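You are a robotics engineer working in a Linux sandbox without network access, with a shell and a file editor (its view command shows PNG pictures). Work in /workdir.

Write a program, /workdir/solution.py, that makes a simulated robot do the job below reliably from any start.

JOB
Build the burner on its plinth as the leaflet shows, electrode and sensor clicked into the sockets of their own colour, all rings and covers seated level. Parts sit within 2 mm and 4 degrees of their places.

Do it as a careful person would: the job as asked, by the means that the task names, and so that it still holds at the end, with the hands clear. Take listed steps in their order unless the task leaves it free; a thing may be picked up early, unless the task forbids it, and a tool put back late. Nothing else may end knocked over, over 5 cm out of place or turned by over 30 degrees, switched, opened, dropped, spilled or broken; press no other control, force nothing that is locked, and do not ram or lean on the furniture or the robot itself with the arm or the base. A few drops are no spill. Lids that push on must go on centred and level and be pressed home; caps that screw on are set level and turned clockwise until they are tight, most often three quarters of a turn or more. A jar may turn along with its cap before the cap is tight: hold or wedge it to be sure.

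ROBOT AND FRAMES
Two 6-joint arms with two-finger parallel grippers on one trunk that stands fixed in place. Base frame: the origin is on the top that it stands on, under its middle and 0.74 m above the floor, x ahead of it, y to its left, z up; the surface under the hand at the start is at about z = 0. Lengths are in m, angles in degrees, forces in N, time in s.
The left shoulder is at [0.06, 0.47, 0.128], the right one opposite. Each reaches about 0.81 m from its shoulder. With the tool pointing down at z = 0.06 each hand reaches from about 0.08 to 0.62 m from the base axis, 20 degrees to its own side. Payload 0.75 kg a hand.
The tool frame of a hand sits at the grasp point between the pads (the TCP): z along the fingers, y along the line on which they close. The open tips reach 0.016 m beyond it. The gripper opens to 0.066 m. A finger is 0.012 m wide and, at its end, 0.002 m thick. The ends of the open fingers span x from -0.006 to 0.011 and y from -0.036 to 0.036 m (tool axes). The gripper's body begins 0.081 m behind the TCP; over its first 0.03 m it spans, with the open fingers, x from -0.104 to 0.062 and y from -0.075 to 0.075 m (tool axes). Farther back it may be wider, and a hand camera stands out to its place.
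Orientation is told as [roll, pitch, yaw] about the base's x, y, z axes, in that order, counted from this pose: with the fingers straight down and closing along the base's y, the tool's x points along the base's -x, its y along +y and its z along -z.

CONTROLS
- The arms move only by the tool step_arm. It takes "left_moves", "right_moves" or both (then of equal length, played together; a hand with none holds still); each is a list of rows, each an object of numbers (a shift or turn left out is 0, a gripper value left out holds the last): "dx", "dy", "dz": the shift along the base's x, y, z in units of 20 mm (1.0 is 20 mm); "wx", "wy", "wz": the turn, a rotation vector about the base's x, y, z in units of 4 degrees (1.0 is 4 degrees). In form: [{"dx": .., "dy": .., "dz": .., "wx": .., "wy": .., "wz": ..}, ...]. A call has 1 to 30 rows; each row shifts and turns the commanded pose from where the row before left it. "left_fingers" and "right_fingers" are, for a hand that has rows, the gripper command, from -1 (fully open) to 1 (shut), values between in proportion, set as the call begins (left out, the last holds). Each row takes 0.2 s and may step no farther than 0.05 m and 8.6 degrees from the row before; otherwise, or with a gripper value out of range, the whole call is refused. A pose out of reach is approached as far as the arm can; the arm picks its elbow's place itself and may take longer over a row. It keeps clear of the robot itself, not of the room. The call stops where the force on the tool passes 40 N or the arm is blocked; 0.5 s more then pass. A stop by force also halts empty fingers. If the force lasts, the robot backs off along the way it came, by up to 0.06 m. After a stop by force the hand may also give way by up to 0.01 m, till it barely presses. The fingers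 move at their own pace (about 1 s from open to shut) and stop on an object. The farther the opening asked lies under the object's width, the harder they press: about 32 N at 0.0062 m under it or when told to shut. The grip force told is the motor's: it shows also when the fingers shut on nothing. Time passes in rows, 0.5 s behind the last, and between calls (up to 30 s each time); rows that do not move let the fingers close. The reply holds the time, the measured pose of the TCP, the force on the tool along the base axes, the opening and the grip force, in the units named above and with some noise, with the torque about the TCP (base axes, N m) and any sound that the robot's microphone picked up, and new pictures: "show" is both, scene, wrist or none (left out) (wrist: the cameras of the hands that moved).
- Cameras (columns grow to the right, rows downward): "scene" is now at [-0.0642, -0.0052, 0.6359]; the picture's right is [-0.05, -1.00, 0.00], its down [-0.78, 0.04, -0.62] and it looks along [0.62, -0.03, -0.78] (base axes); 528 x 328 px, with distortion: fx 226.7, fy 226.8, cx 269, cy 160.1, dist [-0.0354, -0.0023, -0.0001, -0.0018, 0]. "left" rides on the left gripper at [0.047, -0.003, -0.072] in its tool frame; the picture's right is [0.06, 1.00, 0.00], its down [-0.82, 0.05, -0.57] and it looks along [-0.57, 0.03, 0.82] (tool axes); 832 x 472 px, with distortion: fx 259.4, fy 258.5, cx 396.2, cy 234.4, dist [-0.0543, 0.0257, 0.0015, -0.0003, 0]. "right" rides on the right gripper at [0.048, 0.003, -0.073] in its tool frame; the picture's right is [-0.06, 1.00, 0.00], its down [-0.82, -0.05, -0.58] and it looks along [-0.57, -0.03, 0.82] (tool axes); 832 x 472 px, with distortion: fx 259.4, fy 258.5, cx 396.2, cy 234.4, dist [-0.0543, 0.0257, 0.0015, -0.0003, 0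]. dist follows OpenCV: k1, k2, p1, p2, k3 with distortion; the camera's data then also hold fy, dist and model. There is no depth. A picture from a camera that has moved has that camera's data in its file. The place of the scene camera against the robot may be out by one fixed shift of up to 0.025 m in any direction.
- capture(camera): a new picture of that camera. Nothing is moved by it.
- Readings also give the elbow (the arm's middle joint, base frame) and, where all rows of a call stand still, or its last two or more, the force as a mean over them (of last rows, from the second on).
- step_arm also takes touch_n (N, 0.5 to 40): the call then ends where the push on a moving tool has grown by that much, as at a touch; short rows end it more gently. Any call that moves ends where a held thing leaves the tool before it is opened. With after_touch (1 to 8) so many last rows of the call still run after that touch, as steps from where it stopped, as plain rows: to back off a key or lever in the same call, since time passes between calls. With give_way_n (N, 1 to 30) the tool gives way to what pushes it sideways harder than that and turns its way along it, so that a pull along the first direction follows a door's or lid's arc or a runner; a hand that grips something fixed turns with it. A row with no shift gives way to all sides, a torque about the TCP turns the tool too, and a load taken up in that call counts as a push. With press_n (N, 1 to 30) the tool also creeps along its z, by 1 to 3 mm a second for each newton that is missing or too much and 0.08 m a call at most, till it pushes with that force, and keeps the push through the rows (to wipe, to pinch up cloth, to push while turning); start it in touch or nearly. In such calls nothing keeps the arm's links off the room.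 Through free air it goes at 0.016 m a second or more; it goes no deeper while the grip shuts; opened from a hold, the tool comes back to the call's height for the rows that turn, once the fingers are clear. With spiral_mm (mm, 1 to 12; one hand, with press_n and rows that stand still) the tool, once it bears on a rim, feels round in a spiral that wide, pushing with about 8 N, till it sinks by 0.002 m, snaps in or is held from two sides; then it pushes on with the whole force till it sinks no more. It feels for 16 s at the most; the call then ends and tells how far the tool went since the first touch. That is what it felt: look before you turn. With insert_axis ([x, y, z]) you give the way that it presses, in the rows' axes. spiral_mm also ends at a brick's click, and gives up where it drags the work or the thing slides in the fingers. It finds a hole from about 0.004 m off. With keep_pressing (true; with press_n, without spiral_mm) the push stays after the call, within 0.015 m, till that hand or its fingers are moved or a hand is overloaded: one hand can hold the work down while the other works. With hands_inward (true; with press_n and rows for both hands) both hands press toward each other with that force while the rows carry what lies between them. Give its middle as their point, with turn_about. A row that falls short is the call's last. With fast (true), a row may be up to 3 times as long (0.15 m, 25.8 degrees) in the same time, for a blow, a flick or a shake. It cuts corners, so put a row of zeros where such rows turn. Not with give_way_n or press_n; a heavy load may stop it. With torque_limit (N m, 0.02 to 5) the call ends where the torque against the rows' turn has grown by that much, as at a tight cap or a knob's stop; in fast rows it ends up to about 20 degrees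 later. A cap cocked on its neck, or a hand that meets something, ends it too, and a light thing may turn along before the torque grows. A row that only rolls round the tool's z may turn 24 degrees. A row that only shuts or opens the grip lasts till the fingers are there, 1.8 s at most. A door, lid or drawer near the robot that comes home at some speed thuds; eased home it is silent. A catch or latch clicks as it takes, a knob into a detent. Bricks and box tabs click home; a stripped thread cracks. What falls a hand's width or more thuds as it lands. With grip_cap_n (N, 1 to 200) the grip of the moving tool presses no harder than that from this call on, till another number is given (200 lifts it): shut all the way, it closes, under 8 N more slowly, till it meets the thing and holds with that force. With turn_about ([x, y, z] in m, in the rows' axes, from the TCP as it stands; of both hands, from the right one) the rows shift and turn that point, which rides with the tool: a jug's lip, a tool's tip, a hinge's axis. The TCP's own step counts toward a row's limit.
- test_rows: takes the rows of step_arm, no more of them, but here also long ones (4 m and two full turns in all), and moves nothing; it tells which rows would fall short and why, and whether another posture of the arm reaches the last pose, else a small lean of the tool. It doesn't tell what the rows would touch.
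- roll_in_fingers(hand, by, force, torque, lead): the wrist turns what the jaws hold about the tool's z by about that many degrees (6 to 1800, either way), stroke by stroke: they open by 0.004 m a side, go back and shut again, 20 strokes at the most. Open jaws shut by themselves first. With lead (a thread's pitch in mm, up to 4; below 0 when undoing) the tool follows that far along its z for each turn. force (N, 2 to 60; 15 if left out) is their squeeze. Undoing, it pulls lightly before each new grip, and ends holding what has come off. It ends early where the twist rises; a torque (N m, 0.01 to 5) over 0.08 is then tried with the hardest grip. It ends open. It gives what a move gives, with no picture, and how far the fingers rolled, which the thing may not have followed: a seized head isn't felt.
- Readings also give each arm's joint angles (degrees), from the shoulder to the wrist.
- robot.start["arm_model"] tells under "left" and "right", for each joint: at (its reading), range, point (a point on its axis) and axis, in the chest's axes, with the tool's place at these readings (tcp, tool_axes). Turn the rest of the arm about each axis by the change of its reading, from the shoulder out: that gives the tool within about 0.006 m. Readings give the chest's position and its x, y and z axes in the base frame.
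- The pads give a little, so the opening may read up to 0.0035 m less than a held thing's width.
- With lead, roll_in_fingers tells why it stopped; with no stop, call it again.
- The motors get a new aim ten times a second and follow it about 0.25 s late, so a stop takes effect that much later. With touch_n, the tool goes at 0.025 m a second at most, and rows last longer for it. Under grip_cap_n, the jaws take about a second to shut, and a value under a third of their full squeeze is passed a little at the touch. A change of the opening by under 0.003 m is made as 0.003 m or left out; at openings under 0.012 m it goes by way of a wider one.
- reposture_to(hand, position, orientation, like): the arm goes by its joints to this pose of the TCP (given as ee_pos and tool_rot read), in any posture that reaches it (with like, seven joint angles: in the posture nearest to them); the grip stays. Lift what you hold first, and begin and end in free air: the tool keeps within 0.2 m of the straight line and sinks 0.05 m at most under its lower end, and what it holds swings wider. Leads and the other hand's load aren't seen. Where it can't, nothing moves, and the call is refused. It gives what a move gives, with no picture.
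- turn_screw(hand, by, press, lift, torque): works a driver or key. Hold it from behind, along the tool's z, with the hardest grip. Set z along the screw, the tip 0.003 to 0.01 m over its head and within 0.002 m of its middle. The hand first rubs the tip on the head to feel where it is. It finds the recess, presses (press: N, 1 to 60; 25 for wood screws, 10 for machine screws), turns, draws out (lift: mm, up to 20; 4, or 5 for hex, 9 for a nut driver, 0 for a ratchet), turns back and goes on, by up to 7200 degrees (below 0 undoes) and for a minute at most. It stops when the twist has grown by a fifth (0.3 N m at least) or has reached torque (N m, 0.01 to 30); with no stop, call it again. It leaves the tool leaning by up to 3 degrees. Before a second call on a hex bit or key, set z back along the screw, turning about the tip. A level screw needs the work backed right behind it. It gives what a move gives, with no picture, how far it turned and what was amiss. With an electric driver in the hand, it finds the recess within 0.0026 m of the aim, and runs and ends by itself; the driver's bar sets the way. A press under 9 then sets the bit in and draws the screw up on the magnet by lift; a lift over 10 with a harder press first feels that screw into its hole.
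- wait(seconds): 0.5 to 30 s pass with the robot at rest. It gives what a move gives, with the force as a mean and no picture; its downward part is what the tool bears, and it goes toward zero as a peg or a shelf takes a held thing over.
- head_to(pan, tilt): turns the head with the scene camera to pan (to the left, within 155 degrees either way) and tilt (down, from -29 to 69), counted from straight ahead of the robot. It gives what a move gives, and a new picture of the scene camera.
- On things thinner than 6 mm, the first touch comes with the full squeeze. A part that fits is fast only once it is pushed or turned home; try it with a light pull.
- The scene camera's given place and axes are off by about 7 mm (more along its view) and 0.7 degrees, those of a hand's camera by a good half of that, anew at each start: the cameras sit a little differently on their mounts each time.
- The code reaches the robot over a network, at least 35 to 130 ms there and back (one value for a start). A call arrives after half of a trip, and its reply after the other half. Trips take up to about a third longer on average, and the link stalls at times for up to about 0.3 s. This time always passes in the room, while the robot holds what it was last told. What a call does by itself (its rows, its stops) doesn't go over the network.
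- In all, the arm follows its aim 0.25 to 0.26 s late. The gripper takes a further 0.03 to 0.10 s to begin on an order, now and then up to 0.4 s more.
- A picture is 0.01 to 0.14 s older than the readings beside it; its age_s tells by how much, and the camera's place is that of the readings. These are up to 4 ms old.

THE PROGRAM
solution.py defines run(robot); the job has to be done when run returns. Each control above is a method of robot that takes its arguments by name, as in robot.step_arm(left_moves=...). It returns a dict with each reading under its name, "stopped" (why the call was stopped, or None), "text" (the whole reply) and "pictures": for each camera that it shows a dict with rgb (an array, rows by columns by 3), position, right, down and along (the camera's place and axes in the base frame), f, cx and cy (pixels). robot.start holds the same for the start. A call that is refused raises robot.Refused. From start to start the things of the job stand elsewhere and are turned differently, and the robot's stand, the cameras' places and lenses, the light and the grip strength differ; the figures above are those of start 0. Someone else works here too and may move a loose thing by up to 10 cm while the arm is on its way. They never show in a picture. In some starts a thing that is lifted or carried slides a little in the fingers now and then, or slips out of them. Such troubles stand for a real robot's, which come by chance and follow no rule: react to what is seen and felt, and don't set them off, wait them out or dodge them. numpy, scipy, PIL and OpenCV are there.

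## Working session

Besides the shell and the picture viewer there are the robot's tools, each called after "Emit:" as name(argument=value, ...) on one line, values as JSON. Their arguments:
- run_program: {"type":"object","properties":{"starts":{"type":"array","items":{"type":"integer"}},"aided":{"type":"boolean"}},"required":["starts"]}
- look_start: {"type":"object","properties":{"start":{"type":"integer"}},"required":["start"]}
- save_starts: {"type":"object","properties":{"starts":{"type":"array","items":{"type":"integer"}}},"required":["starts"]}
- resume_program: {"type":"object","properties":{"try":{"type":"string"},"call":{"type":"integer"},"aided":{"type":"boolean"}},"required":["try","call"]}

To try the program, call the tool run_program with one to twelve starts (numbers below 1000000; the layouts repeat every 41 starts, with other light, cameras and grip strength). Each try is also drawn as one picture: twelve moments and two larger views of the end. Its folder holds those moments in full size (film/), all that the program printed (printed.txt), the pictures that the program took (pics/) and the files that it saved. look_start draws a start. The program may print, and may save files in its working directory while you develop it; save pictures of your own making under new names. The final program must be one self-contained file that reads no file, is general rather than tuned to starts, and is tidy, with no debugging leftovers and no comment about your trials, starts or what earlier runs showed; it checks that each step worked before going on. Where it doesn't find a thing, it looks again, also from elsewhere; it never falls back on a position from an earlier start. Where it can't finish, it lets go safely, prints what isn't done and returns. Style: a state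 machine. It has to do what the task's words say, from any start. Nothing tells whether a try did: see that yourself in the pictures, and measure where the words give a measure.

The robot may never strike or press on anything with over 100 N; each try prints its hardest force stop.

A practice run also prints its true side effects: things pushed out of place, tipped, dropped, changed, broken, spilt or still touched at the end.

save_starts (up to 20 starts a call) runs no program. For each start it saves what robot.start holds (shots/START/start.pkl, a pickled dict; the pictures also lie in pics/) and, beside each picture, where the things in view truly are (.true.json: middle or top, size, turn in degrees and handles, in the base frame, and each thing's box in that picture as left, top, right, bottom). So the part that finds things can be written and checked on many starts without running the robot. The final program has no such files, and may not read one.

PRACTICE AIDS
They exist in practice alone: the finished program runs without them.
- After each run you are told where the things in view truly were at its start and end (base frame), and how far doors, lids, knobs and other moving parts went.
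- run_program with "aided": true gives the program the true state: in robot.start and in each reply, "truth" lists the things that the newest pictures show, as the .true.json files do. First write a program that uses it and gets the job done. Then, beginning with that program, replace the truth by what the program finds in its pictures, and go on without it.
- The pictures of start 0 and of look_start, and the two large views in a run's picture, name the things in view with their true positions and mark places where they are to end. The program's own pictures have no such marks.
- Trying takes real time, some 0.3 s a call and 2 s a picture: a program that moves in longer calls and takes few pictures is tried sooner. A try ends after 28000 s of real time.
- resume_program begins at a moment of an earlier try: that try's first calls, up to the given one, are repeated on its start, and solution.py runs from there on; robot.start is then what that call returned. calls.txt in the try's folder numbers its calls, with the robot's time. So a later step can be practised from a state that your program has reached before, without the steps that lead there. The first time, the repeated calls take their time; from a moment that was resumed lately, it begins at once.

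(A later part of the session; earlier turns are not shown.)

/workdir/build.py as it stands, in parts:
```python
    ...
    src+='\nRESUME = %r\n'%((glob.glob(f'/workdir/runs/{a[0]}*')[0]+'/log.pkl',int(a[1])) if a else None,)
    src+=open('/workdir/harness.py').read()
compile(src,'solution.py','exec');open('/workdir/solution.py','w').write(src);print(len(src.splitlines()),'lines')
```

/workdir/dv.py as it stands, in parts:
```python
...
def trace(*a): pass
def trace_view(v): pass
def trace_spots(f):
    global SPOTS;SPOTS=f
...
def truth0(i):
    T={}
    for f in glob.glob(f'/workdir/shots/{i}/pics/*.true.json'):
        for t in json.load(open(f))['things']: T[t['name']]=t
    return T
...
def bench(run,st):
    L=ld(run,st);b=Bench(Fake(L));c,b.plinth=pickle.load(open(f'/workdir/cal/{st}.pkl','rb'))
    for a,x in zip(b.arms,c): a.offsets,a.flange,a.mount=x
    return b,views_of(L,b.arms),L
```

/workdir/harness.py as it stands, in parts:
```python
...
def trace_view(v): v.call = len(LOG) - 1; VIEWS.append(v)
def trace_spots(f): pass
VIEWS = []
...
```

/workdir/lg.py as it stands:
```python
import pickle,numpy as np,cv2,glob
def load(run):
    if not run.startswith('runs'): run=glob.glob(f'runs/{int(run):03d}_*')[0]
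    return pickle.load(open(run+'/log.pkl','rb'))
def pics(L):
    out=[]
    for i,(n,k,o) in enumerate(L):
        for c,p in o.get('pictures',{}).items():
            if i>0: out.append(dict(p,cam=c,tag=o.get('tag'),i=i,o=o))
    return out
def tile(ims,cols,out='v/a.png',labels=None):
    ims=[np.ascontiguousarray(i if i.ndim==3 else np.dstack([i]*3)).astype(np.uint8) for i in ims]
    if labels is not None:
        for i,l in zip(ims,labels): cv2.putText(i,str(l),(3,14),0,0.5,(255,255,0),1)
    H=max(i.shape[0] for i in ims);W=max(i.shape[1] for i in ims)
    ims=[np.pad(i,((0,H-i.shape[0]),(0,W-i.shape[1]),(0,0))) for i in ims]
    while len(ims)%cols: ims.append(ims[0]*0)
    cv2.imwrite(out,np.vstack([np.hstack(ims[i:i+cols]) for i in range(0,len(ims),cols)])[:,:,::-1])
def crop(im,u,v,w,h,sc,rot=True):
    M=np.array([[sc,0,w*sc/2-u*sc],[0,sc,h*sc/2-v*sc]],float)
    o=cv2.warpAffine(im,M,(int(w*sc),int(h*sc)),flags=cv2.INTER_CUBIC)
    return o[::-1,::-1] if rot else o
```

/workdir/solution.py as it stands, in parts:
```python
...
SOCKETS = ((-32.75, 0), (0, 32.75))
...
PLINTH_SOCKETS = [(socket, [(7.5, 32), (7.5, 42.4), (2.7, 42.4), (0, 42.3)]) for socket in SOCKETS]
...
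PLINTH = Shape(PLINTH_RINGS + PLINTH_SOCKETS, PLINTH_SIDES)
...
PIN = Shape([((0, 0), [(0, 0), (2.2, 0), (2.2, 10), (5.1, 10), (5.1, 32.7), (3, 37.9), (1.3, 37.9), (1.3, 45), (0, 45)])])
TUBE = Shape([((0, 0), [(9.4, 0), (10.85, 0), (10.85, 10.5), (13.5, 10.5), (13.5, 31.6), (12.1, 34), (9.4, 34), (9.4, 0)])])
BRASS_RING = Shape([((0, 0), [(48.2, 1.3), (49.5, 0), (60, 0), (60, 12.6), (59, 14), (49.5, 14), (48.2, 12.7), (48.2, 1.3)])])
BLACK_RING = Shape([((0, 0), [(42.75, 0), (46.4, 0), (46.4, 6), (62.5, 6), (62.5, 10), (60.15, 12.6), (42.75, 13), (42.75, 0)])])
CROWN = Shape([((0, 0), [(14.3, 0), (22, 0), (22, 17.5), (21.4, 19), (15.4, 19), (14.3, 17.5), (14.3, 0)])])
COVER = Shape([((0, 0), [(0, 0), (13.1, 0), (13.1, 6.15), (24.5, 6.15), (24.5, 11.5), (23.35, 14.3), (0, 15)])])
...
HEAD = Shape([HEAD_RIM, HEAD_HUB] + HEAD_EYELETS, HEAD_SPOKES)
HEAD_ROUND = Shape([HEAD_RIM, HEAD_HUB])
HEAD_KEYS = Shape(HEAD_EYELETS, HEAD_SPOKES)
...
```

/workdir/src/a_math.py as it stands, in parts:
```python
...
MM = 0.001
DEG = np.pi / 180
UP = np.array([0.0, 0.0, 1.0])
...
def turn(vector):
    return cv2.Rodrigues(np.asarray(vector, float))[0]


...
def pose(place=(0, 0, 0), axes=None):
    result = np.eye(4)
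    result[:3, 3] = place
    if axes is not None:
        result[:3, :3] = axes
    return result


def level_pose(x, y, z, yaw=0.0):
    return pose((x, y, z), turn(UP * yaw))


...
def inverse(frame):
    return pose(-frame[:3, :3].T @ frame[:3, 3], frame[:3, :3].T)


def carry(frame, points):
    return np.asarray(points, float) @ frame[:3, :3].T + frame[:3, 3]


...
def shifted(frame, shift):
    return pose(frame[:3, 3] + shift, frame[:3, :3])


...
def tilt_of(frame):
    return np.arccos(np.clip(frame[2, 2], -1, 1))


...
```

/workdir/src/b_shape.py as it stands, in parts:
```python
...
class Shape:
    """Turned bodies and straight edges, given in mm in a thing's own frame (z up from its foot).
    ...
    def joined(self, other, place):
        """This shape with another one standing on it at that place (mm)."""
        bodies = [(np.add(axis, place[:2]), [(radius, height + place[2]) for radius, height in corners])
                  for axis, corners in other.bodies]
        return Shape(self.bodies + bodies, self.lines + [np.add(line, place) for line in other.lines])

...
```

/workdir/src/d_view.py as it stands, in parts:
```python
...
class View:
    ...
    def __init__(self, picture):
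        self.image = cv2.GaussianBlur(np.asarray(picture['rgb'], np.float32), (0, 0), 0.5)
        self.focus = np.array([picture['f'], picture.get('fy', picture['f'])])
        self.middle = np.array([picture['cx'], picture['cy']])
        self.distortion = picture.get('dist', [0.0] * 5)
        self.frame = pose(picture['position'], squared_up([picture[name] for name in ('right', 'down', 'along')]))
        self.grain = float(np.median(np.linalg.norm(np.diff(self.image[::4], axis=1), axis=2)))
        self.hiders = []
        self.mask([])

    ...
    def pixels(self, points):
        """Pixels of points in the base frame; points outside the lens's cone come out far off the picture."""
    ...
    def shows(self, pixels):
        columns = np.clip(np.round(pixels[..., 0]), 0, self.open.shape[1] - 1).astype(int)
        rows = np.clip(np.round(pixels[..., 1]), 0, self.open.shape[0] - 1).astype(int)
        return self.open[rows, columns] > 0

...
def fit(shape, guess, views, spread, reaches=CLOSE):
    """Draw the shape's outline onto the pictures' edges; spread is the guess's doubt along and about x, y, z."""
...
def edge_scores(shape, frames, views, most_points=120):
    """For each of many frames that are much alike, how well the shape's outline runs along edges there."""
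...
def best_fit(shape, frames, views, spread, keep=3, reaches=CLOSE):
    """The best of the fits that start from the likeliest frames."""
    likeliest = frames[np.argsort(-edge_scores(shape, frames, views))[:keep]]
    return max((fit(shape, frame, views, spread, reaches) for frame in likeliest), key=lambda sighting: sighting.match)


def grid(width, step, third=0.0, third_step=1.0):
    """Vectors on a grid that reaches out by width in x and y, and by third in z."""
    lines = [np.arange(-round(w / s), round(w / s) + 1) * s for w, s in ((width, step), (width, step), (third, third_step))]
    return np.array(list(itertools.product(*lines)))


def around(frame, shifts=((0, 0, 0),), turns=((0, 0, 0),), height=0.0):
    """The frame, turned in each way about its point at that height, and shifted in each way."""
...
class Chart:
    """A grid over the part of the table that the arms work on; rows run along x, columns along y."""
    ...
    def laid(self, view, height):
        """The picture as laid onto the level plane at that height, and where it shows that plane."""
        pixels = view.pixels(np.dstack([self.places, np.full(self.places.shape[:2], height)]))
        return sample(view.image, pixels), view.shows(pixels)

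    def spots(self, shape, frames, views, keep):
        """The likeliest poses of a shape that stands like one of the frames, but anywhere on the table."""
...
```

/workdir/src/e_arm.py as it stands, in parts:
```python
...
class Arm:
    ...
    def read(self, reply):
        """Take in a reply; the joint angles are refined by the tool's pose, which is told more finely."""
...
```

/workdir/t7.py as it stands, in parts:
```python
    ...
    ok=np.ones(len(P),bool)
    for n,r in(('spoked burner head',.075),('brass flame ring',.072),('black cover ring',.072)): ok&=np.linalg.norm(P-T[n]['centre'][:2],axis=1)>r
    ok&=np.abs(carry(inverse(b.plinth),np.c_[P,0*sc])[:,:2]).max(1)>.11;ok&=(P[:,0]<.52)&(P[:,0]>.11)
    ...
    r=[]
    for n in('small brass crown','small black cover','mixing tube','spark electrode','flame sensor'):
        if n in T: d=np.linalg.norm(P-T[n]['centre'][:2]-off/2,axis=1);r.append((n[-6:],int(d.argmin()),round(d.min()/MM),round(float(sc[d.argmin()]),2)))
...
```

View /workdir/v/a.png

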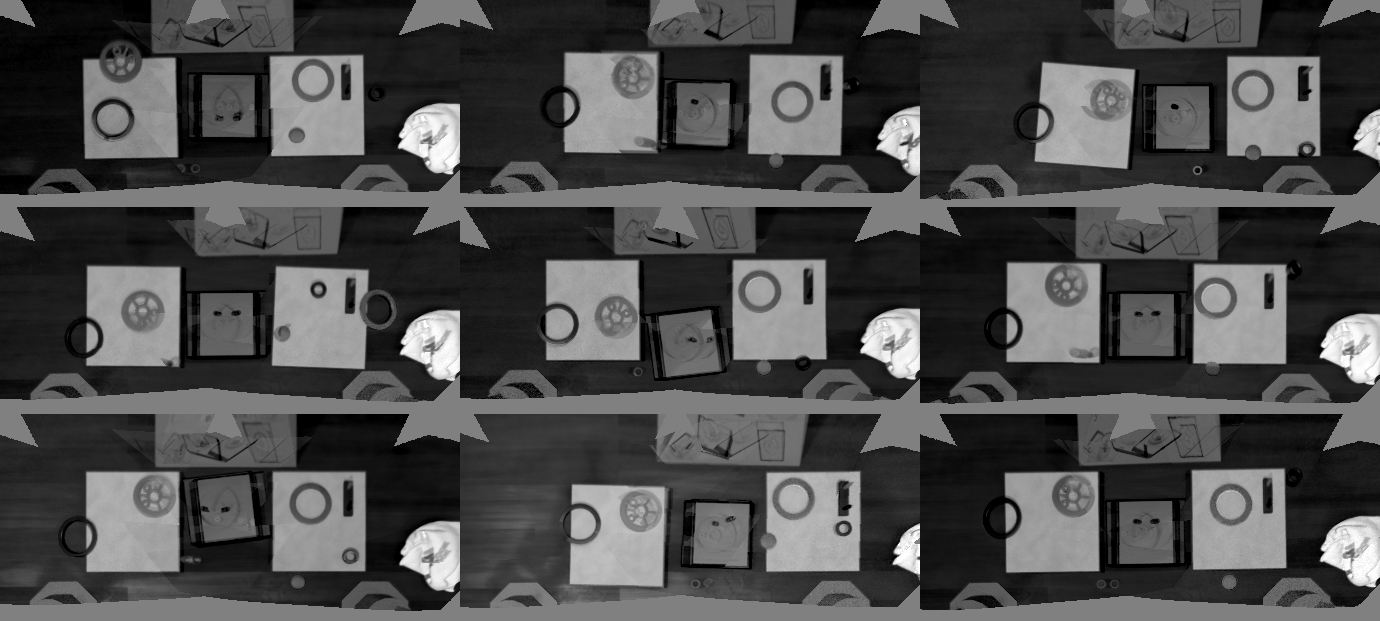

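```bash
cd /workdir && cat > src/g_part.py <<'E'


# ---------------------------------------------------------------- the parts

class Part:
    """A part of the burner: its looks, how it is gripped, where it goes, and where it was last seen.

    seat, entry: the height of its foot on the plinth when it is home, and when it first meets the burner (mm).
    walls, hold: the radii of the two faces that are gripped, and the height at which they are (mm).
    lean: the lean of the fingers that lets the hand's camera see it best (degrees).
    light, warm: the ranges of its brightness against the picture's, and of its red over its blue.
    tilts: how it may rest (degrees off upright).
    """

    def __init__(self, name, shape, seat, entry, walls, hold, lean, light, warm, tilts):
        self.name, self.shape, self.light, self.warm, self.tilts = name, shape, light, warm, tilts
        self.round_shape = HEAD_ROUND if shape is HEAD else shape
        self.seat, self.entry = np.array([0, 0, seat * MM]), entry * MM
        self.grip_point, self.width = np.array([0, np.mean(walls), hold]) * MM, np.ptp(walls) * MM
        self.lean = lean * DEG
        self.frame, self.placed, self.setbacks, self.not_at = None, False, 0, []

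    def middle(self, frame=None):
        return carry(self.frame if frame is None else frame, UP * self.shape.height / 2)

    def resting(self, tilt):
        """The frames, one for each way that it may be tipped so far, in which it rests on the table's origin."""
        frames = []
        for way in np.arange(0, 360, 360 if tilt == 0 else 45 if tilt < 60 else 15) * DEG:
            axes = turn(np.array([np.cos(way), np.sin(way), 0]) * tilt * DEG)
            frames.append(pose((*-axes[:2, 2] * self.shape.height / 2, -(self.shape.points @ axes[2]).min()), axes))
        return frames

    def examine(self, place, floors, views, width=6 * MM):
        """The pose, however it rests, that fits best with its middle near that place."""
        shifts = np.vstack([grid(width, 1.5 * MM) + (place[0], place[1], floor) for floor in floors])
        guesses = []
        for tilt in self.tilts:
            for frame in self.resting(tilt):
                frames = around(frame, shifts)
                scores = edge_scores(self.round_shape, frames, views, 80)
                guesses.append((scores.max(), frames[scores.argmax()]))
        guesses.sort(key=lambda guess: -guess[0])
        seen = max((fit(self.round_shape, frame, views, [3 * MM] * 3 + [5 * DEG] * 3) for _, frame in guesses[:3]),
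                   key=lambda sighting: sighting.match)
        if self.shape is HEAD:
            turns = around(seen.frame, turns=np.outer(np.arange(0, 360, 2) * DEG, seen.frame[:3, 2]))
            seen = fit(HEAD, best_fit(HEAD_KEYS, turns, views, [1e-4] * 5 + [2 * DEG]).frame, views, [MM] * 3 + [DEG] * 3)
        seen.match *= self.likeness(seen.frame, views)
        return seen

    def likeness(self, frame, views):
        """1 where the pictures have this part's colour at that pose, and less the farther off it they are."""
        tint = tint_of(self.round_shape, frame, views)
        misses = [max(low - value, value - high, 0) for value, (low, high) in zip(tint, (self.light, self.warm))]
        trace_tint(tint)
        return np.exp(-(misses[0] / 0.2) ** 2 - (misses[1] / 0.1) ** 2)


def tint_of(shape, frame, views):
    """The brightness and the warmth of the colour that the pictures have on a shape."""
    colours = np.vstack([view.colours(shape, frame) / view.brightness for view in views])
    red, green, blue = np.median(colours, 0) if len(colours) else np.zeros(3)
    return (red + green + blue) / 3, (red - blue) / (red + blue + 1e-6)


def burner_parts():
    """The parts in the leaflet's order."""
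    white, copper, steel = ((0.6, 2), (-0.2, 0.35)), ((0.25, 1.2), (0.45, 1)), ((0.55, 2), (-0.2, 0.45))
    brass, black = ((0.35, 2), (0.33, 1)), ((0, 0.6), (-0.3, 0.35))
    return [Part('spark electrode', PIN, 32.4, 42.45, (-5.1, 5.1), 22, 25, *white, (0, 90)),
            Part('flame sensor', PIN, 32.4, 42.45, (-5.1, 5.1), 22, 25, *copper, (0, 90)),
            Part('mixing tube', TUBE, 34.3, 45, (-13.5, 13.5), 23, 20, *steel, (0, 90)),
            Part('spoked head', HEAD, 39, 69, (43.3, 60), 13, 10, *steel, (0, 8)),
            Part('brass ring', BRASS_RING, 55, 61, (48.2, 60), 12.5, 10, *brass, (0, 10)),
            Part('black ring', BLACK_RING, 63, 69, (42.75, 62.5), 9, 10, *black, (0, 10)),
            Part('brass crown', CROWN, 55.2, 68.3, (-22, 22), 12, 15, *brass, (0, 12, 22, 32)),
            Part('black cover', COVER, 68.2, 74.2, (-24.5, 24.5), 9, 15, *black, (0, 12, 22, 32))]
E
cat > src/h_table.py <<'E'


# ---------------------------------------------------------------- what lies where

class Table:
    """The boards, the pins' holder, the loose parts and the burner as far as it is built."""

    def __init__(self, bench):
        self.bench, self.parts = bench, burner_parts()
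        self.chart = Chart(1.5 * MM)
        self.boards, self.holder = [], None

    def assign_sockets(self):
        """The copper sensor goes to the warmer of the two sockets, the white electrode to the other."""
        warmths = [tint_of(Shape([socket]), self.bench.plinth, self.bench.views)[1] for socket in PLINTH_SOCKETS]
        trace('sockets', np.round(warmths, 2))
        for part, index in zip(self.parts, np.argsort(warmths)):
            part.seat[:2] = np.array(SOCKETS[index]) * MM

    def burner(self):
        """The shape of the plinth with all that is on it."""
        shape = PLINTH
        for part in self.parts:
            if part.placed:
                shape = shape.joined(part.shape, part.seat / MM)
        return shape

    def find_fixtures(self, views):
        """Find the green boards and the pins' holder."""
        green, cover = 0, 0
        for view in views:
            image, shown = self.chart.laid(view, 12 * MM)
            green = green + shown * (image[..., 1] - image[..., 0]) / (image[..., 1] + image[..., 0] + 1)
            cover = cover + shown
        green = cv2.morphologyEx(np.uint8(green > 0.015 * cover), cv2.MORPH_OPEN, np.ones((5, 5)))
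        self.boards = [cv2.convexHull(contour) for contour in cv2.findContours(green, cv2.RETR_EXTERNAL, cv2.CHAIN_APPROX_SIMPLE)[0]
                       if cv2.contourArea(contour) * self.chart.step ** 2 > 0.01]
        filled = HOLDER.joined(PIN, HOLDER_PLACES[0]).joined(PIN, HOLDER_PLACES[1])
        frames = self.chart.spots(HOLDER, [level_pose(0, 0, 0, yaw * DEG) for yaw in range(0, 180, 6)], views, 8)
        seen = max((fit(filled, frame, views, [5 * MM, 5 * MM, MM, 0.2 * DEG, 0.2 * DEG, 3 * DEG]) for frame in frames),
                   key=lambda sighting: sighting.match)
        self.holder = seen.frame
        trace('fixtures', len(self.boards), round(seen.match, 2), seen.frame[:3, 3])

    def relief(self, without=None, loose=True):
        """For each cell of the chart the height of what stands there."""
        heights = np.zeros(self.chart.places.shape[:2], np.float32)
        for board in self.boards:
            cv2.fillConvexPoly(heights, board, 12 * MM)
            cv2.polylines(heights, [board], True, 12 * MM, 5)
        for shape, frame in ((HOLDER, self.holder), (PLINTH_BLOCK, self.bench.plinth)):
            cells = np.int32(self.chart.cells(carry(frame, shape.points))[::-1]).T
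            cv2.fillConvexPoly(heights, cv2.convexHull(cells), shape.height)
        things = [(self.burner(), self.bench.plinth)]
        things += [(part.shape, part.frame) for part in self.parts
                   if loose and not part.placed and part.frame is not None and part is not without]
        for shape, frame in things:
            points = carry(frame, np.vstack([shape.skin, shape.points]))
            np.maximum.at(heights, self.chart.cells(points), points[:, 2])
        return heights

    def floors(self, part, place, relief):
        """The heights on which the part may rest with its middle near that place."""
        near = np.linalg.norm(self.chart.places - place[:2], axis=2) < max(part.shape.radius, 0.015)
        low, high = relief[near].min(), relief[near].max()
        if part.shape is PIN and np.abs(carry(inverse(self.holder), place)[:2] / (0.06, 0.02)).max() < 1:
            low = HOLDER_PLACES[0][2] * MM
        return np.linspace(low, high, 1 + int(np.ceil((high - low) / (6.1 * MM))))

    def places_for(self, part, views):
        """Batches of places where the part may be, the likeliest batch first."""
        if part.shape is PIN:
            yield carry(self.holder, np.array(HOLDER_PLACES) * MM)
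        for floors in ((0, 12), (32, 45, 60)):
            for tilt in sorted({0, 90} & set(part.tilts)):
                frames = [shifted(frame, UP * floor * MM) for floor in floors for frame in part.resting(tilt)[:12]]
                yield [part.middle(frame) for frame in self.chart.spots(part.round_shape, frames, views, 12)]

    def is_free(self, part, place):
        """Whether the part has not been looked for there in vain, and no other is known to be there."""
        others = [(other.middle(), other.shape.radius if other.shape is not PIN else 0.01) for other in self.parts
                  if other is not part and not other.placed and other.frame is not None]
        return all(np.linalg.norm((place - middle)[:2]) > radius for middle, radius in others + [(at, 0.015) for at in part.not_at])

    def search(self, part, views):
        """Look for a part all over these pictures; it is left with the best pose found, or with none."""
        part.frame, best = None, 0.15
        relief = self.relief(loose=False)
        for places in self.places_for(part, views):
            for place in places:
                showing = [view for view in views if view.shows(view.pixels(place))]
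                if showing and self.is_free(part, place):
                    seen = part.examine(place, self.floors(part, place, relief), showing)
                    trace_search(part, seen, showing)
                    if seen.match > best:
                        part.frame, best = seen.frame, seen.match
            if best > 0.3:
                break
        trace('search', part.name, round(best, 2), None if part.frame is None else (part.middle(), round(tilt_of(part.frame) / DEG)))

    def search_all(self, views):
        """Look for all loose parts, the large ones first."""
        loose = [part for part in self.parts if not part.placed]
        for part in loose:
            part.frame = None
        for part in sorted(loose, key=lambda part: -len(part.shape.points)):
            self.search(part, views)
E
python3 - <<'E'
p='/workdir/src/d_view.py';s=open(p).read()
s=s.replace("""        self.hiders = []
""","""        self.brightness = float(np.median(self.image[::4, ::4].mean(2)))
        self.hiders = []
""")
open(p,'w').write(s)
p='/workdir/dv.py';s=open(p).read()
s=s.replace("def trace_view","""def trace_tint(t):
    global TINT;TINT=t
FOUND=[]
def trace_search(p,s,v): FOUND.append((p,s,len(v),TINT))
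def trace_view""")
open(p,'w').write(s)
p='/workdir/harness.py';s=open(p).read()
s=s.replace("def trace_spots(f): pass","""def trace_tint(t):
    global TINT; TINT = np.round(t, 2)
def trace_search(*a): pass""")
open(p,'w').write(s)
E
cat > t9.py <<'E'
from dv import *
import dv
NM={'spoked head':'spoked burner head','brass ring':'brass flame ring','black ring':'black cover ring','brass crown':'small brass crown','black cover':'small black cover'}
for st in map(int,sys.argv[1:]):
    b,V,L=bench(14,st);S=[v for v in V if abs(v.frame[1,3])>.22];T=truth0(st);t=time.time()
    b.views=[v for v in V if v not in S];tb=Table(b);tb.assign_sockets();tb.find_fixtures(S);FOUND.clear();tb.search_all(S)
    print('start',st,round(time.time()-t,1),tb.parts[0].seat)
    for p in tb.parts:
        tr=T.get(NM.get(p.name,p.name));F=sorted([f for f in FOUND if f[0] is p],key=lambda f:-f[1].match)
        if p.frame is None: print('  ',p.name,'NONE');continue
        far=[f for f in F if np.linalg.norm(p.middle(f[1].frame)-p.middle())>.02]
        print('  ',p.name.ljust(16),None if tr is None else (np.round((p.middle()-tr['centre'])/MM),tr['tilt']),round(tilt_of(p.frame)/DEG),'m %.2f'%F[0][1].match,F[0][1].count,F[0][2],np.round(F[0][3],2),len(F),'next',[(round(float(f[1].match),2),f[1].count,np.round(p.middle(f[1].frame)/MM).tolist()) for f in far[:2]])
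E
(python3 t9.py 0 6 14 16 17 > o1.txt &  python3 t9.py 18 20 23 34 > o2.txt; wait; cat o1.txt o2.txt)
```

```text
start 0 26.4 [-0.03  0.    0.03]
   spark electrode  (array([2., 9., 7.]), 0) 3 m 0.38 341 3 [1.33 0.26] 1 next []
   flame sensor     (array([ 10., -61., -34.]), 0) 93 m 0.32 307 3 [0.93 0.48] 17 next [(0.31, 341, [442.0, -369.0, 35.0]), (0.28, 233, [489.0, 149.0, 18.0])]
   mixing tube      (array([ 216., -469.,    5.]), 0) 102 m 0.49 418 3 [1.1  0.36] 4 next [(0.46, 258, [154.0, 86.0, 17.0]), (0.26, 272, [330.0, -28.0, 54.0])]
   spoked head      (array([-5., 10., -0.]), 0) 4 m 0.40 2480 3 [1.01 0.24] 12 next [(0.22, 1743, [534.0, 140.0, 17.0]), (0.21, 1279, [331.0, -27.0, 41.0])]
   brass ring       (array([-7.,  7.,  4.]), 0) 1 m 0.41 896 2 [0.89 0.55] 10 next [(0.22, 851, [546.0, 147.0, 17.0]), (0.04, 560, [554.0, -44.0, 18.0])]
   black ring       (array([2., 8., 0.]), 0) 1 m 0.63 1036 3 [0.37 0.18] 9 next [(0.21, 460, [257.0, -573.0, 26.0]), (0.09, 1043, [420.0, -304.0, 24.0])]
   brass crown      (array([5., 7., 0.]), 0) 1 m 0.54 396 2 [0.79 0.72] 7 next [(0.23, 286, [153.0, 93.0, 19.0]), (0.16, 335, [155.0, 75.0, 20.0])]
   black cover      (array([1., 6., 0.]), 0) 10 m 0.58 165 2 [0.44 0.15] 5 next [(0.17, 207, [262.0, -602.0, 20.0]), (0.01, 184, [227.0, -565.0, 22.0])]
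start 6 28.5 [-0.03  0.    0.03]
   spark electrode  None 4 m 0.38 229 2 [1.26 0.24] 2 next [(0.0, 335, [378.0, -434.0, 36.0])]
   flame sensor     (array([ 5., -6., -0.]), 0) 7 m 0.42 335 3 [0.81 0.57] 1 next []
   mixing tube      (array([ 134., -159.,   32.]), 0) 86 m 0.36 143 1 [1.73 0.12] 8 next [(0.36, 302, [551.0, 17.0, 12.0]), (0.36, 279, [222.0, 72.0, 23.0])]
   spoked head      (array([ 9., -2.,  0.]), 0) 0 m 0.48 1304 2 [1.02 0.13] 24 next [(0.22, 1098, [559.0, 29.0, 19.0]), (0.21, 694, [565.0, 16.0, 9.0])]
   brass ring       (array([11., -5.,  4.]), 10) 7 m 0.35 894 2 [0.78 0.61] 21 next [(0.2, 1188, [550.0, -229.0, 32.0]), (0.2, 306, [569.0, 37.0, 15.0])]
   black ring       (array([ 7., -4., -0.]), 0) 1 m 0.51 896 3 [0.44 0.17] 10 next [(0.2, 418, [251.0, -637.0, 20.0]), (0.06, 228, [175.0, -703.0, 14.0])]
   brass crown      (array([  6., -14.,  -9.]), 18) 15 m 0.45 329 2 [0.66 0.74] 10 next [(0.32, 211, [176.0, -291.0, 34.0]), (0.21, 314, [251.0, -190.0, 19.0])]
   black cover      (array([ 8.,  0., -2.]), 13) 7 m 0.60 118 1 [0.66 0.2 ] 9 next [(0.52, 70, [634.0, -69.0, 12.0]), (0.12, 169, [248.0, -667.0, 21.0])]
start 14 18.7 [-0.03  0.    0.03]
   spark electrode  (array([ 1., -3., -2.]), 0) 3 m 0.52 114 1 [0.99 0.28] 2 next [(0.01, 226, [376.0, -488.0, 35.0])]
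   flame sensor     (array([ 1., -3., -1.]), 0) 6 m 0.42 226 2 [0.68 0.55] 1 next []
   mixing tube      (array([ 2., -2., -2.]), 0) 3 m 0.50 148 1 [0.89 0.4 ] 7 next [(0.41, 286, [373.0, -485.0, 21.0]), (0.34, 143, [338.0, -128.0, 54.0])]
   spoked head      (array([ 3., -2.,  1.]), 0) 0 m 0.59 1894 3 [1.21 0.11] 12 next [(0.22, 2482, [576.0, -261.0, 13.0]), (0.21, 1108, [303.0, -125.0, 40.0])]
   brass ring       (array([ 4., -2., -0.]), 10) 10 m 0.47 893 2 [0.76 0.59] 11 next [(0.19, 1193, [452.0, -205.0, 28.0]), (0.12, 656, [563.0, 16.0, 15.0])]
   black ring       (array([ 2., -3., -2.]), 0) 1 m 0.58 986 3 [0.36 0.18] 10 next [(0.23, 448, [252.0, -690.0, 14.0]), (0.2, 456, [251.0, -680.0, 15.0])]
   brass crown      (array([ 1., -4., -2.]), 0) 0 m 0.58 197 1 [0.62 0.59] 8 next [(0.24, 198, [149.0, -176.0, 7.0]), (0.24, 205, [150.0, -188.0, 18.0])]
   black cover      (array([ 1., -3.,  1.]), 0) 11 m 0.67 113 1 [0.51 0.17] 8 next [(0.47, 104, [626.0, -87.0, 11.0]), (0.47, 104, [625.0, -87.0, 12.0])]
start 16 19.3 [-0.03  0.    0.03]
   spark electrode  (array([3., 2., 8.]), 0) 2 m 0.36 335 3 [1.24 0.22] 2 next [(0.01, 333, [359.0, -389.0, 36.0])]
   flame sensor     (array([5., 0., 0.]), 0) 3 m 0.43 333 3 [0.83 0.54] 1 next []
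   mixing tube      (array([ 3., -1., -1.]), 0) 2 m 0.40 143 1 [0.84 0.26] 6 next [(0.32, 305, [352.0, -392.0, 30.0]), (0.3, 144, [273.0, -196.0, 24.0])]
   spoked head      (array([1., 1., 1.]), 0) 1 m 0.46 1860 3 [1.12 0.14] 12 next [(0.19, 2420, [570.0, -263.0, 14.0]), (0.18, 2122, [301.0, -17.0, 43.0])]
   brass ring       (array([-0., -0.,  1.]), 12) 12 m 0.46 670 2 [0.8  0.62] 11 next [(0.11, 1114, [455.0, 42.0, 17.0]), (0.11, 1098, [460.0, -28.0, 17.0])]
   black ring       (array([ 6., -0., -2.]), 9) 9 m 0.46 544 2 [0.37 0.21] 10 next [(0.19, 498, [258.0, -580.0, 22.0]), (0.0, 453, [567.0, 14.0, 15.0])]
   brass crown      (array([ 5.,  0., -1.]), 0) 2 m 0.50 609 3 [0.6 0.4] 5 next [(0.01, 632, [353.0, -390.0, 23.0]), (0.01, 626, [565.0, -268.0, 22.0])]
   black cover      (array([ 4., -0., -1.]), 0) 4 m 0.43 170 2 [0.41 0.13] 6 next [(0.07, 346, [579.0, -267.0, 7.0]), (0.01, 185, [231.0, -571.0, 22.0])]
start 17 17.1 [-0.03  0.    0.03]
   spark electrode  (array([15., -1., -2.]), 0) 1 m 0.41 343 3 [1.4  0.23] 2 next [(0.0, 336, [388.0, -385.0, 31.0])]
   flame sensor     (array([13., -0., -5.]), 0) 3 m 0.46 336 3 [0.83 0.59] 1 next []
   mixing tube      (array([10., -1., -1.]), 0) 1 m 0.63 146 1 [1.14 0.42] 6 next [(0.38, 490, [381.0, -382.0, 36.0]), (0.38, 165, [571.0, -134.0, 19.0])]
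   spoked head      (array([10.,  0.,  1.]), 0) 0 m 0.61 1270 2 [1.22 0.14] 10 next [(0.27, 1146, [543.0, 136.0, 24.0]), (0.25, 753, [577.0, -133.0, 20.0])]
   brass ring       (array([10.,  0.,  1.]), 0) 1 m 0.51 898 2 [0.92 0.54] 10 next [(0.12, 688, [332.0, -494.0, 22.0]), (0.03, 591, [560.0, 136.0, 18.0])]
   black ring       (array([11.,  2., -1.]), 0) 1 m 0.52 1016 3 [0.39 0.16] 7 next [(0.17, 481, [258.0, -582.0, 20.0]), (0.0, 283, [580.0, -108.0, 14.0])]
   brass crown      (array([11., -2., -2.]), 30) 28 m 0.64 201 1 [0.7 0.6] 6 next [(0.17, 58, [593.0, 54.0, 19.0]), (0.09, 212, [176.0, -256.0, 35.0])]
   black cover      (array([11., -1., -1.]), 11) 3 m 0.65 113 1 [0.63 0.24] 7 next [(0.21, 104, [582.0, -127.0, 15.0]), (0.13, 80, [586.0, 49.0, 10.0])]
start 18 36.8 [-0.03  0.    0.03]
   spark electrode  (array([-5., -1., 10.]), 0) 1 m 0.34 342 3 [1.39 0.25] 1 next []
   flame sensor     (array([-180., -182.,  -25.]), 0) 85 m 0.25 116 1 [1.08 0.39] 34 next [(0.21, 232, [374.0, -130.0, 6.0]), (0.21, 191, [220.0, 408.0, 2.0])]
   mixing tube      (array([ 153., -531.,    4.]), 0) 102 m 0.37 388 3 [1.2  0.43] 5 next [(0.36, 289, [217.0, 147.0, 30.0]), (0.23, 287, [223.0, 162.0, 25.0])]
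   spoked head      (array([ 3., -2.,  0.]), 0) 0 m 0.48 2335 3 [1.01 0.17] 12 next [(0.21, 1843, [535.0, 129.0, 16.0]), (0.19, 2364, [301.0, -24.0, 41.0])]
   brass ring       (array([ 4., -1.,  1.]), 11) 12 m 0.47 797 2 [0.81 0.62] 11 next [(0.16, 975, [456.0, -107.0, 6.0]), (0.03, 1210, [381.0, -233.0, 25.0])]
   black ring       (array([-0., -2., -3.]), 0) 0 m 0.59 930 3 [0.38 0.18] 10 next [(0.19, 557, [249.0, -582.0, 19.0]), (0.16, 553, [244.0, -582.0, 27.0])]
   brass crown      (array([-1., -4., -2.]), 20) 19 m 0.46 335 2 [0.79 0.69] 5 next [(0.21, 210, [173.0, -224.0, 25.0]), (0.02, 488, [557.0, -136.0, 19.0])]
   black cover      (array([-2., -0.,  4.]), 30) 32 m 0.52 108 1 [0.42 0.27] 6 next [(0.01, 202, [242.0, -602.0, 25.0]), (0.0, 174, [223.0, -563.0, 23.0])]
start 20 37.9 [-0.03  0.    0.03]
   spark electrode  (array([170., 288., -32.]), 0) 90 m 0.33 119 1 [1.03 0.21] 10 next [(0.32, 239, [334.0, -33.0, 38.0]), (0.31, 212, [302.0, -109.0, 36.0])]
   flame sensor     (array([ 66.,   7., -16.]), 0) 89 m 0.26 358 3 [1.26 0.44] 38 next [(0.23, 118, [446.0, -123.0, 6.0]), (0.21, 284, [464.0, 112.0, 12.0])]
   mixing tube      (array([ 142., -461.,   21.]), 90) 102 m 0.37 417 3 [1.21 0.44] 7 next [(0.34, 164, [149.0, -236.0, 13.0]), (0.33, 142, [651.0, 65.0, 13.0])]
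   spoked head      (array([-4.,  0.,  1.]), 0) 0 m 0.48 1615 2 [0.96 0.14] 12 next [(0.21, 2384, [392.0, 225.0, 28.0]), (0.2, 2305, [425.0, 221.0, 25.0])]
   brass ring       (array([-5.,  1., -1.]), 9) 9 m 0.51 404 1 [0.84 0.6 ] 11 next [(0.16, 1274, [656.0, -254.0, 18.0]), (0.06, 1307, [384.0, -275.0, 27.0])]
   black ring       (array([-3.,  1.,  0.]), 0) 0 m 0.58 1004 3 [0.42 0.21] 10 next [(0.17, 531, [229.0, -591.0, 13.0]), (0.15, 525, [247.0, -579.0, 21.0])]
   brass crown      (array([-4., -1.,  3.]), 0) 17 m 0.46 347 2 [1.1 0.4] 7 next [(0.26, 211, [156.0, -237.0, 28.0]), (0.14, 174, [569.0, 46.0, 21.0])]
   black cover      (array([430., 184.,   7.]), 0) 34 m 0.52 58 1 [0.6 0.2] 8 next [(0.37, 113, [156.0, -234.0, 7.0]), (0.03, 205, [242.0, -600.0, 23.0])]
start 23 18.6 [-0.03  0.    0.03]
   spark electrode  (array([-5.,  1.,  5.]), 0) 2 m 0.50 113 1 [0.97 0.25] 2 next [(0.04, 227, [372.0, -485.0, 36.0])]
   flame sensor     (array([-3., -0., -0.]), 0) 2 m 0.35 227 2 [0.72 0.5 ] 1 next []
   mixing tube      (array([-4., -0., -1.]), 0) 5 m 0.38 254 2 [1.03 0.38] 7 next [(0.36, 246, [368.0, -479.0, 33.0]), (0.32, 431, [670.0, -180.0, 10.0])]
   spoked head      (array([-4.,  2., -1.]), 0) 0 m 0.53 1761 3 [1.12 0.05] 12 next [(0.26, 2133, [658.0, -301.0, 22.0]), (0.25, 1100, [558.0, -1.0, 19.0])]
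   brass ring       (array([-6.,  1.,  1.]), 0) 1 m 0.54 893 2 [0.74 0.49] 11 next [(0.27, 300, [240.0, -686.0, 17.0]), (0.19, 1159, [453.0, -203.0, 10.0])]
   black ring       (array([-3., -1., -2.]), 0) 1 m 0.40 1035 3 [0.4  0.12] 10 next [(0.16, 222, [242.0, -668.0, 14.0]), (0.0, 392, [570.0, 6.0, 14.0])]
   brass crown      (array([-2., -4., -3.]), 0) 1 m 0.60 199 1 [0.51 0.36] 8 next [(0.18, 299, [146.0, -76.0, 14.0]), (0.0, 425, [651.0, -301.0, 14.0])]
   black cover      (array([-4., -2., -0.]), 0) 7 m 0.44 236 2 [0.53 0.12] 6 next [(0.2, 316, [564.0, -276.0, 8.0]), (0.11, 72, [90.0, 389.0, 7.0])]
start 34 19.3 [-0.03  0.    0.03]
   spark electrode  (array([3., 4., 8.]), 0) 3 m 0.41 339 3 [1.39 0.24] 2 next [(0.0, 335, [380.0, -383.0, 38.0])]
   flame sensor     (array([5., 2., 2.]), 0) 3 m 0.54 335 3 [0.85 0.58] 1 next []
   mixing tube      (array([-2., -0., -0.]), 0) 1 m 0.61 281 2 [1.18 0.46] 6 next [(0.39, 165, [650.0, 130.0, 14.0]), (0.36, 429, [373.0, -386.0, 28.0])]
   spoked head      (array([-4.,  3.,  0.]), 0) 0 m 0.58 2193 3 [0.96 0.17] 12 next [(0.25, 1668, [534.0, 121.0, 18.0]), (0.22, 1906, [297.0, -18.0, 41.0])]
   brass ring       (array([-7.,  3.,  1.]), 11) 12 m 0.51 957 3 [0.78 0.64] 9 next [(0.16, 937, [458.0, -100.0, 18.0]), (0.16, 1090, [460.0, 70.0, 7.0])]
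   black ring       (array([ 4.,  2., -1.]), 0) 0 m 0.61 984 3 [0.41 0.16] 9 next [(0.19, 453, [257.0, -582.0, 21.0]), (0.0, 761, [302.0, -9.0, 38.0])]
   brass crown      (array([6., 4., 1.]), 0) 1 m 0.58 378 2 [0.73 0.72] 6 next [(0.21, 315, [147.0, 91.0, 19.0]), (0.14, 202, [155.0, -270.0, 21.0])]
   black cover      (array([ 4., -1.,  2.]), 0) 10 m 0.57 112 1 [0.68 0.25] 4 next [(0.26, 179, [577.0, 100.0, 10.0]), (0.0, 283, [541.0, 132.0, 10.0])]
```

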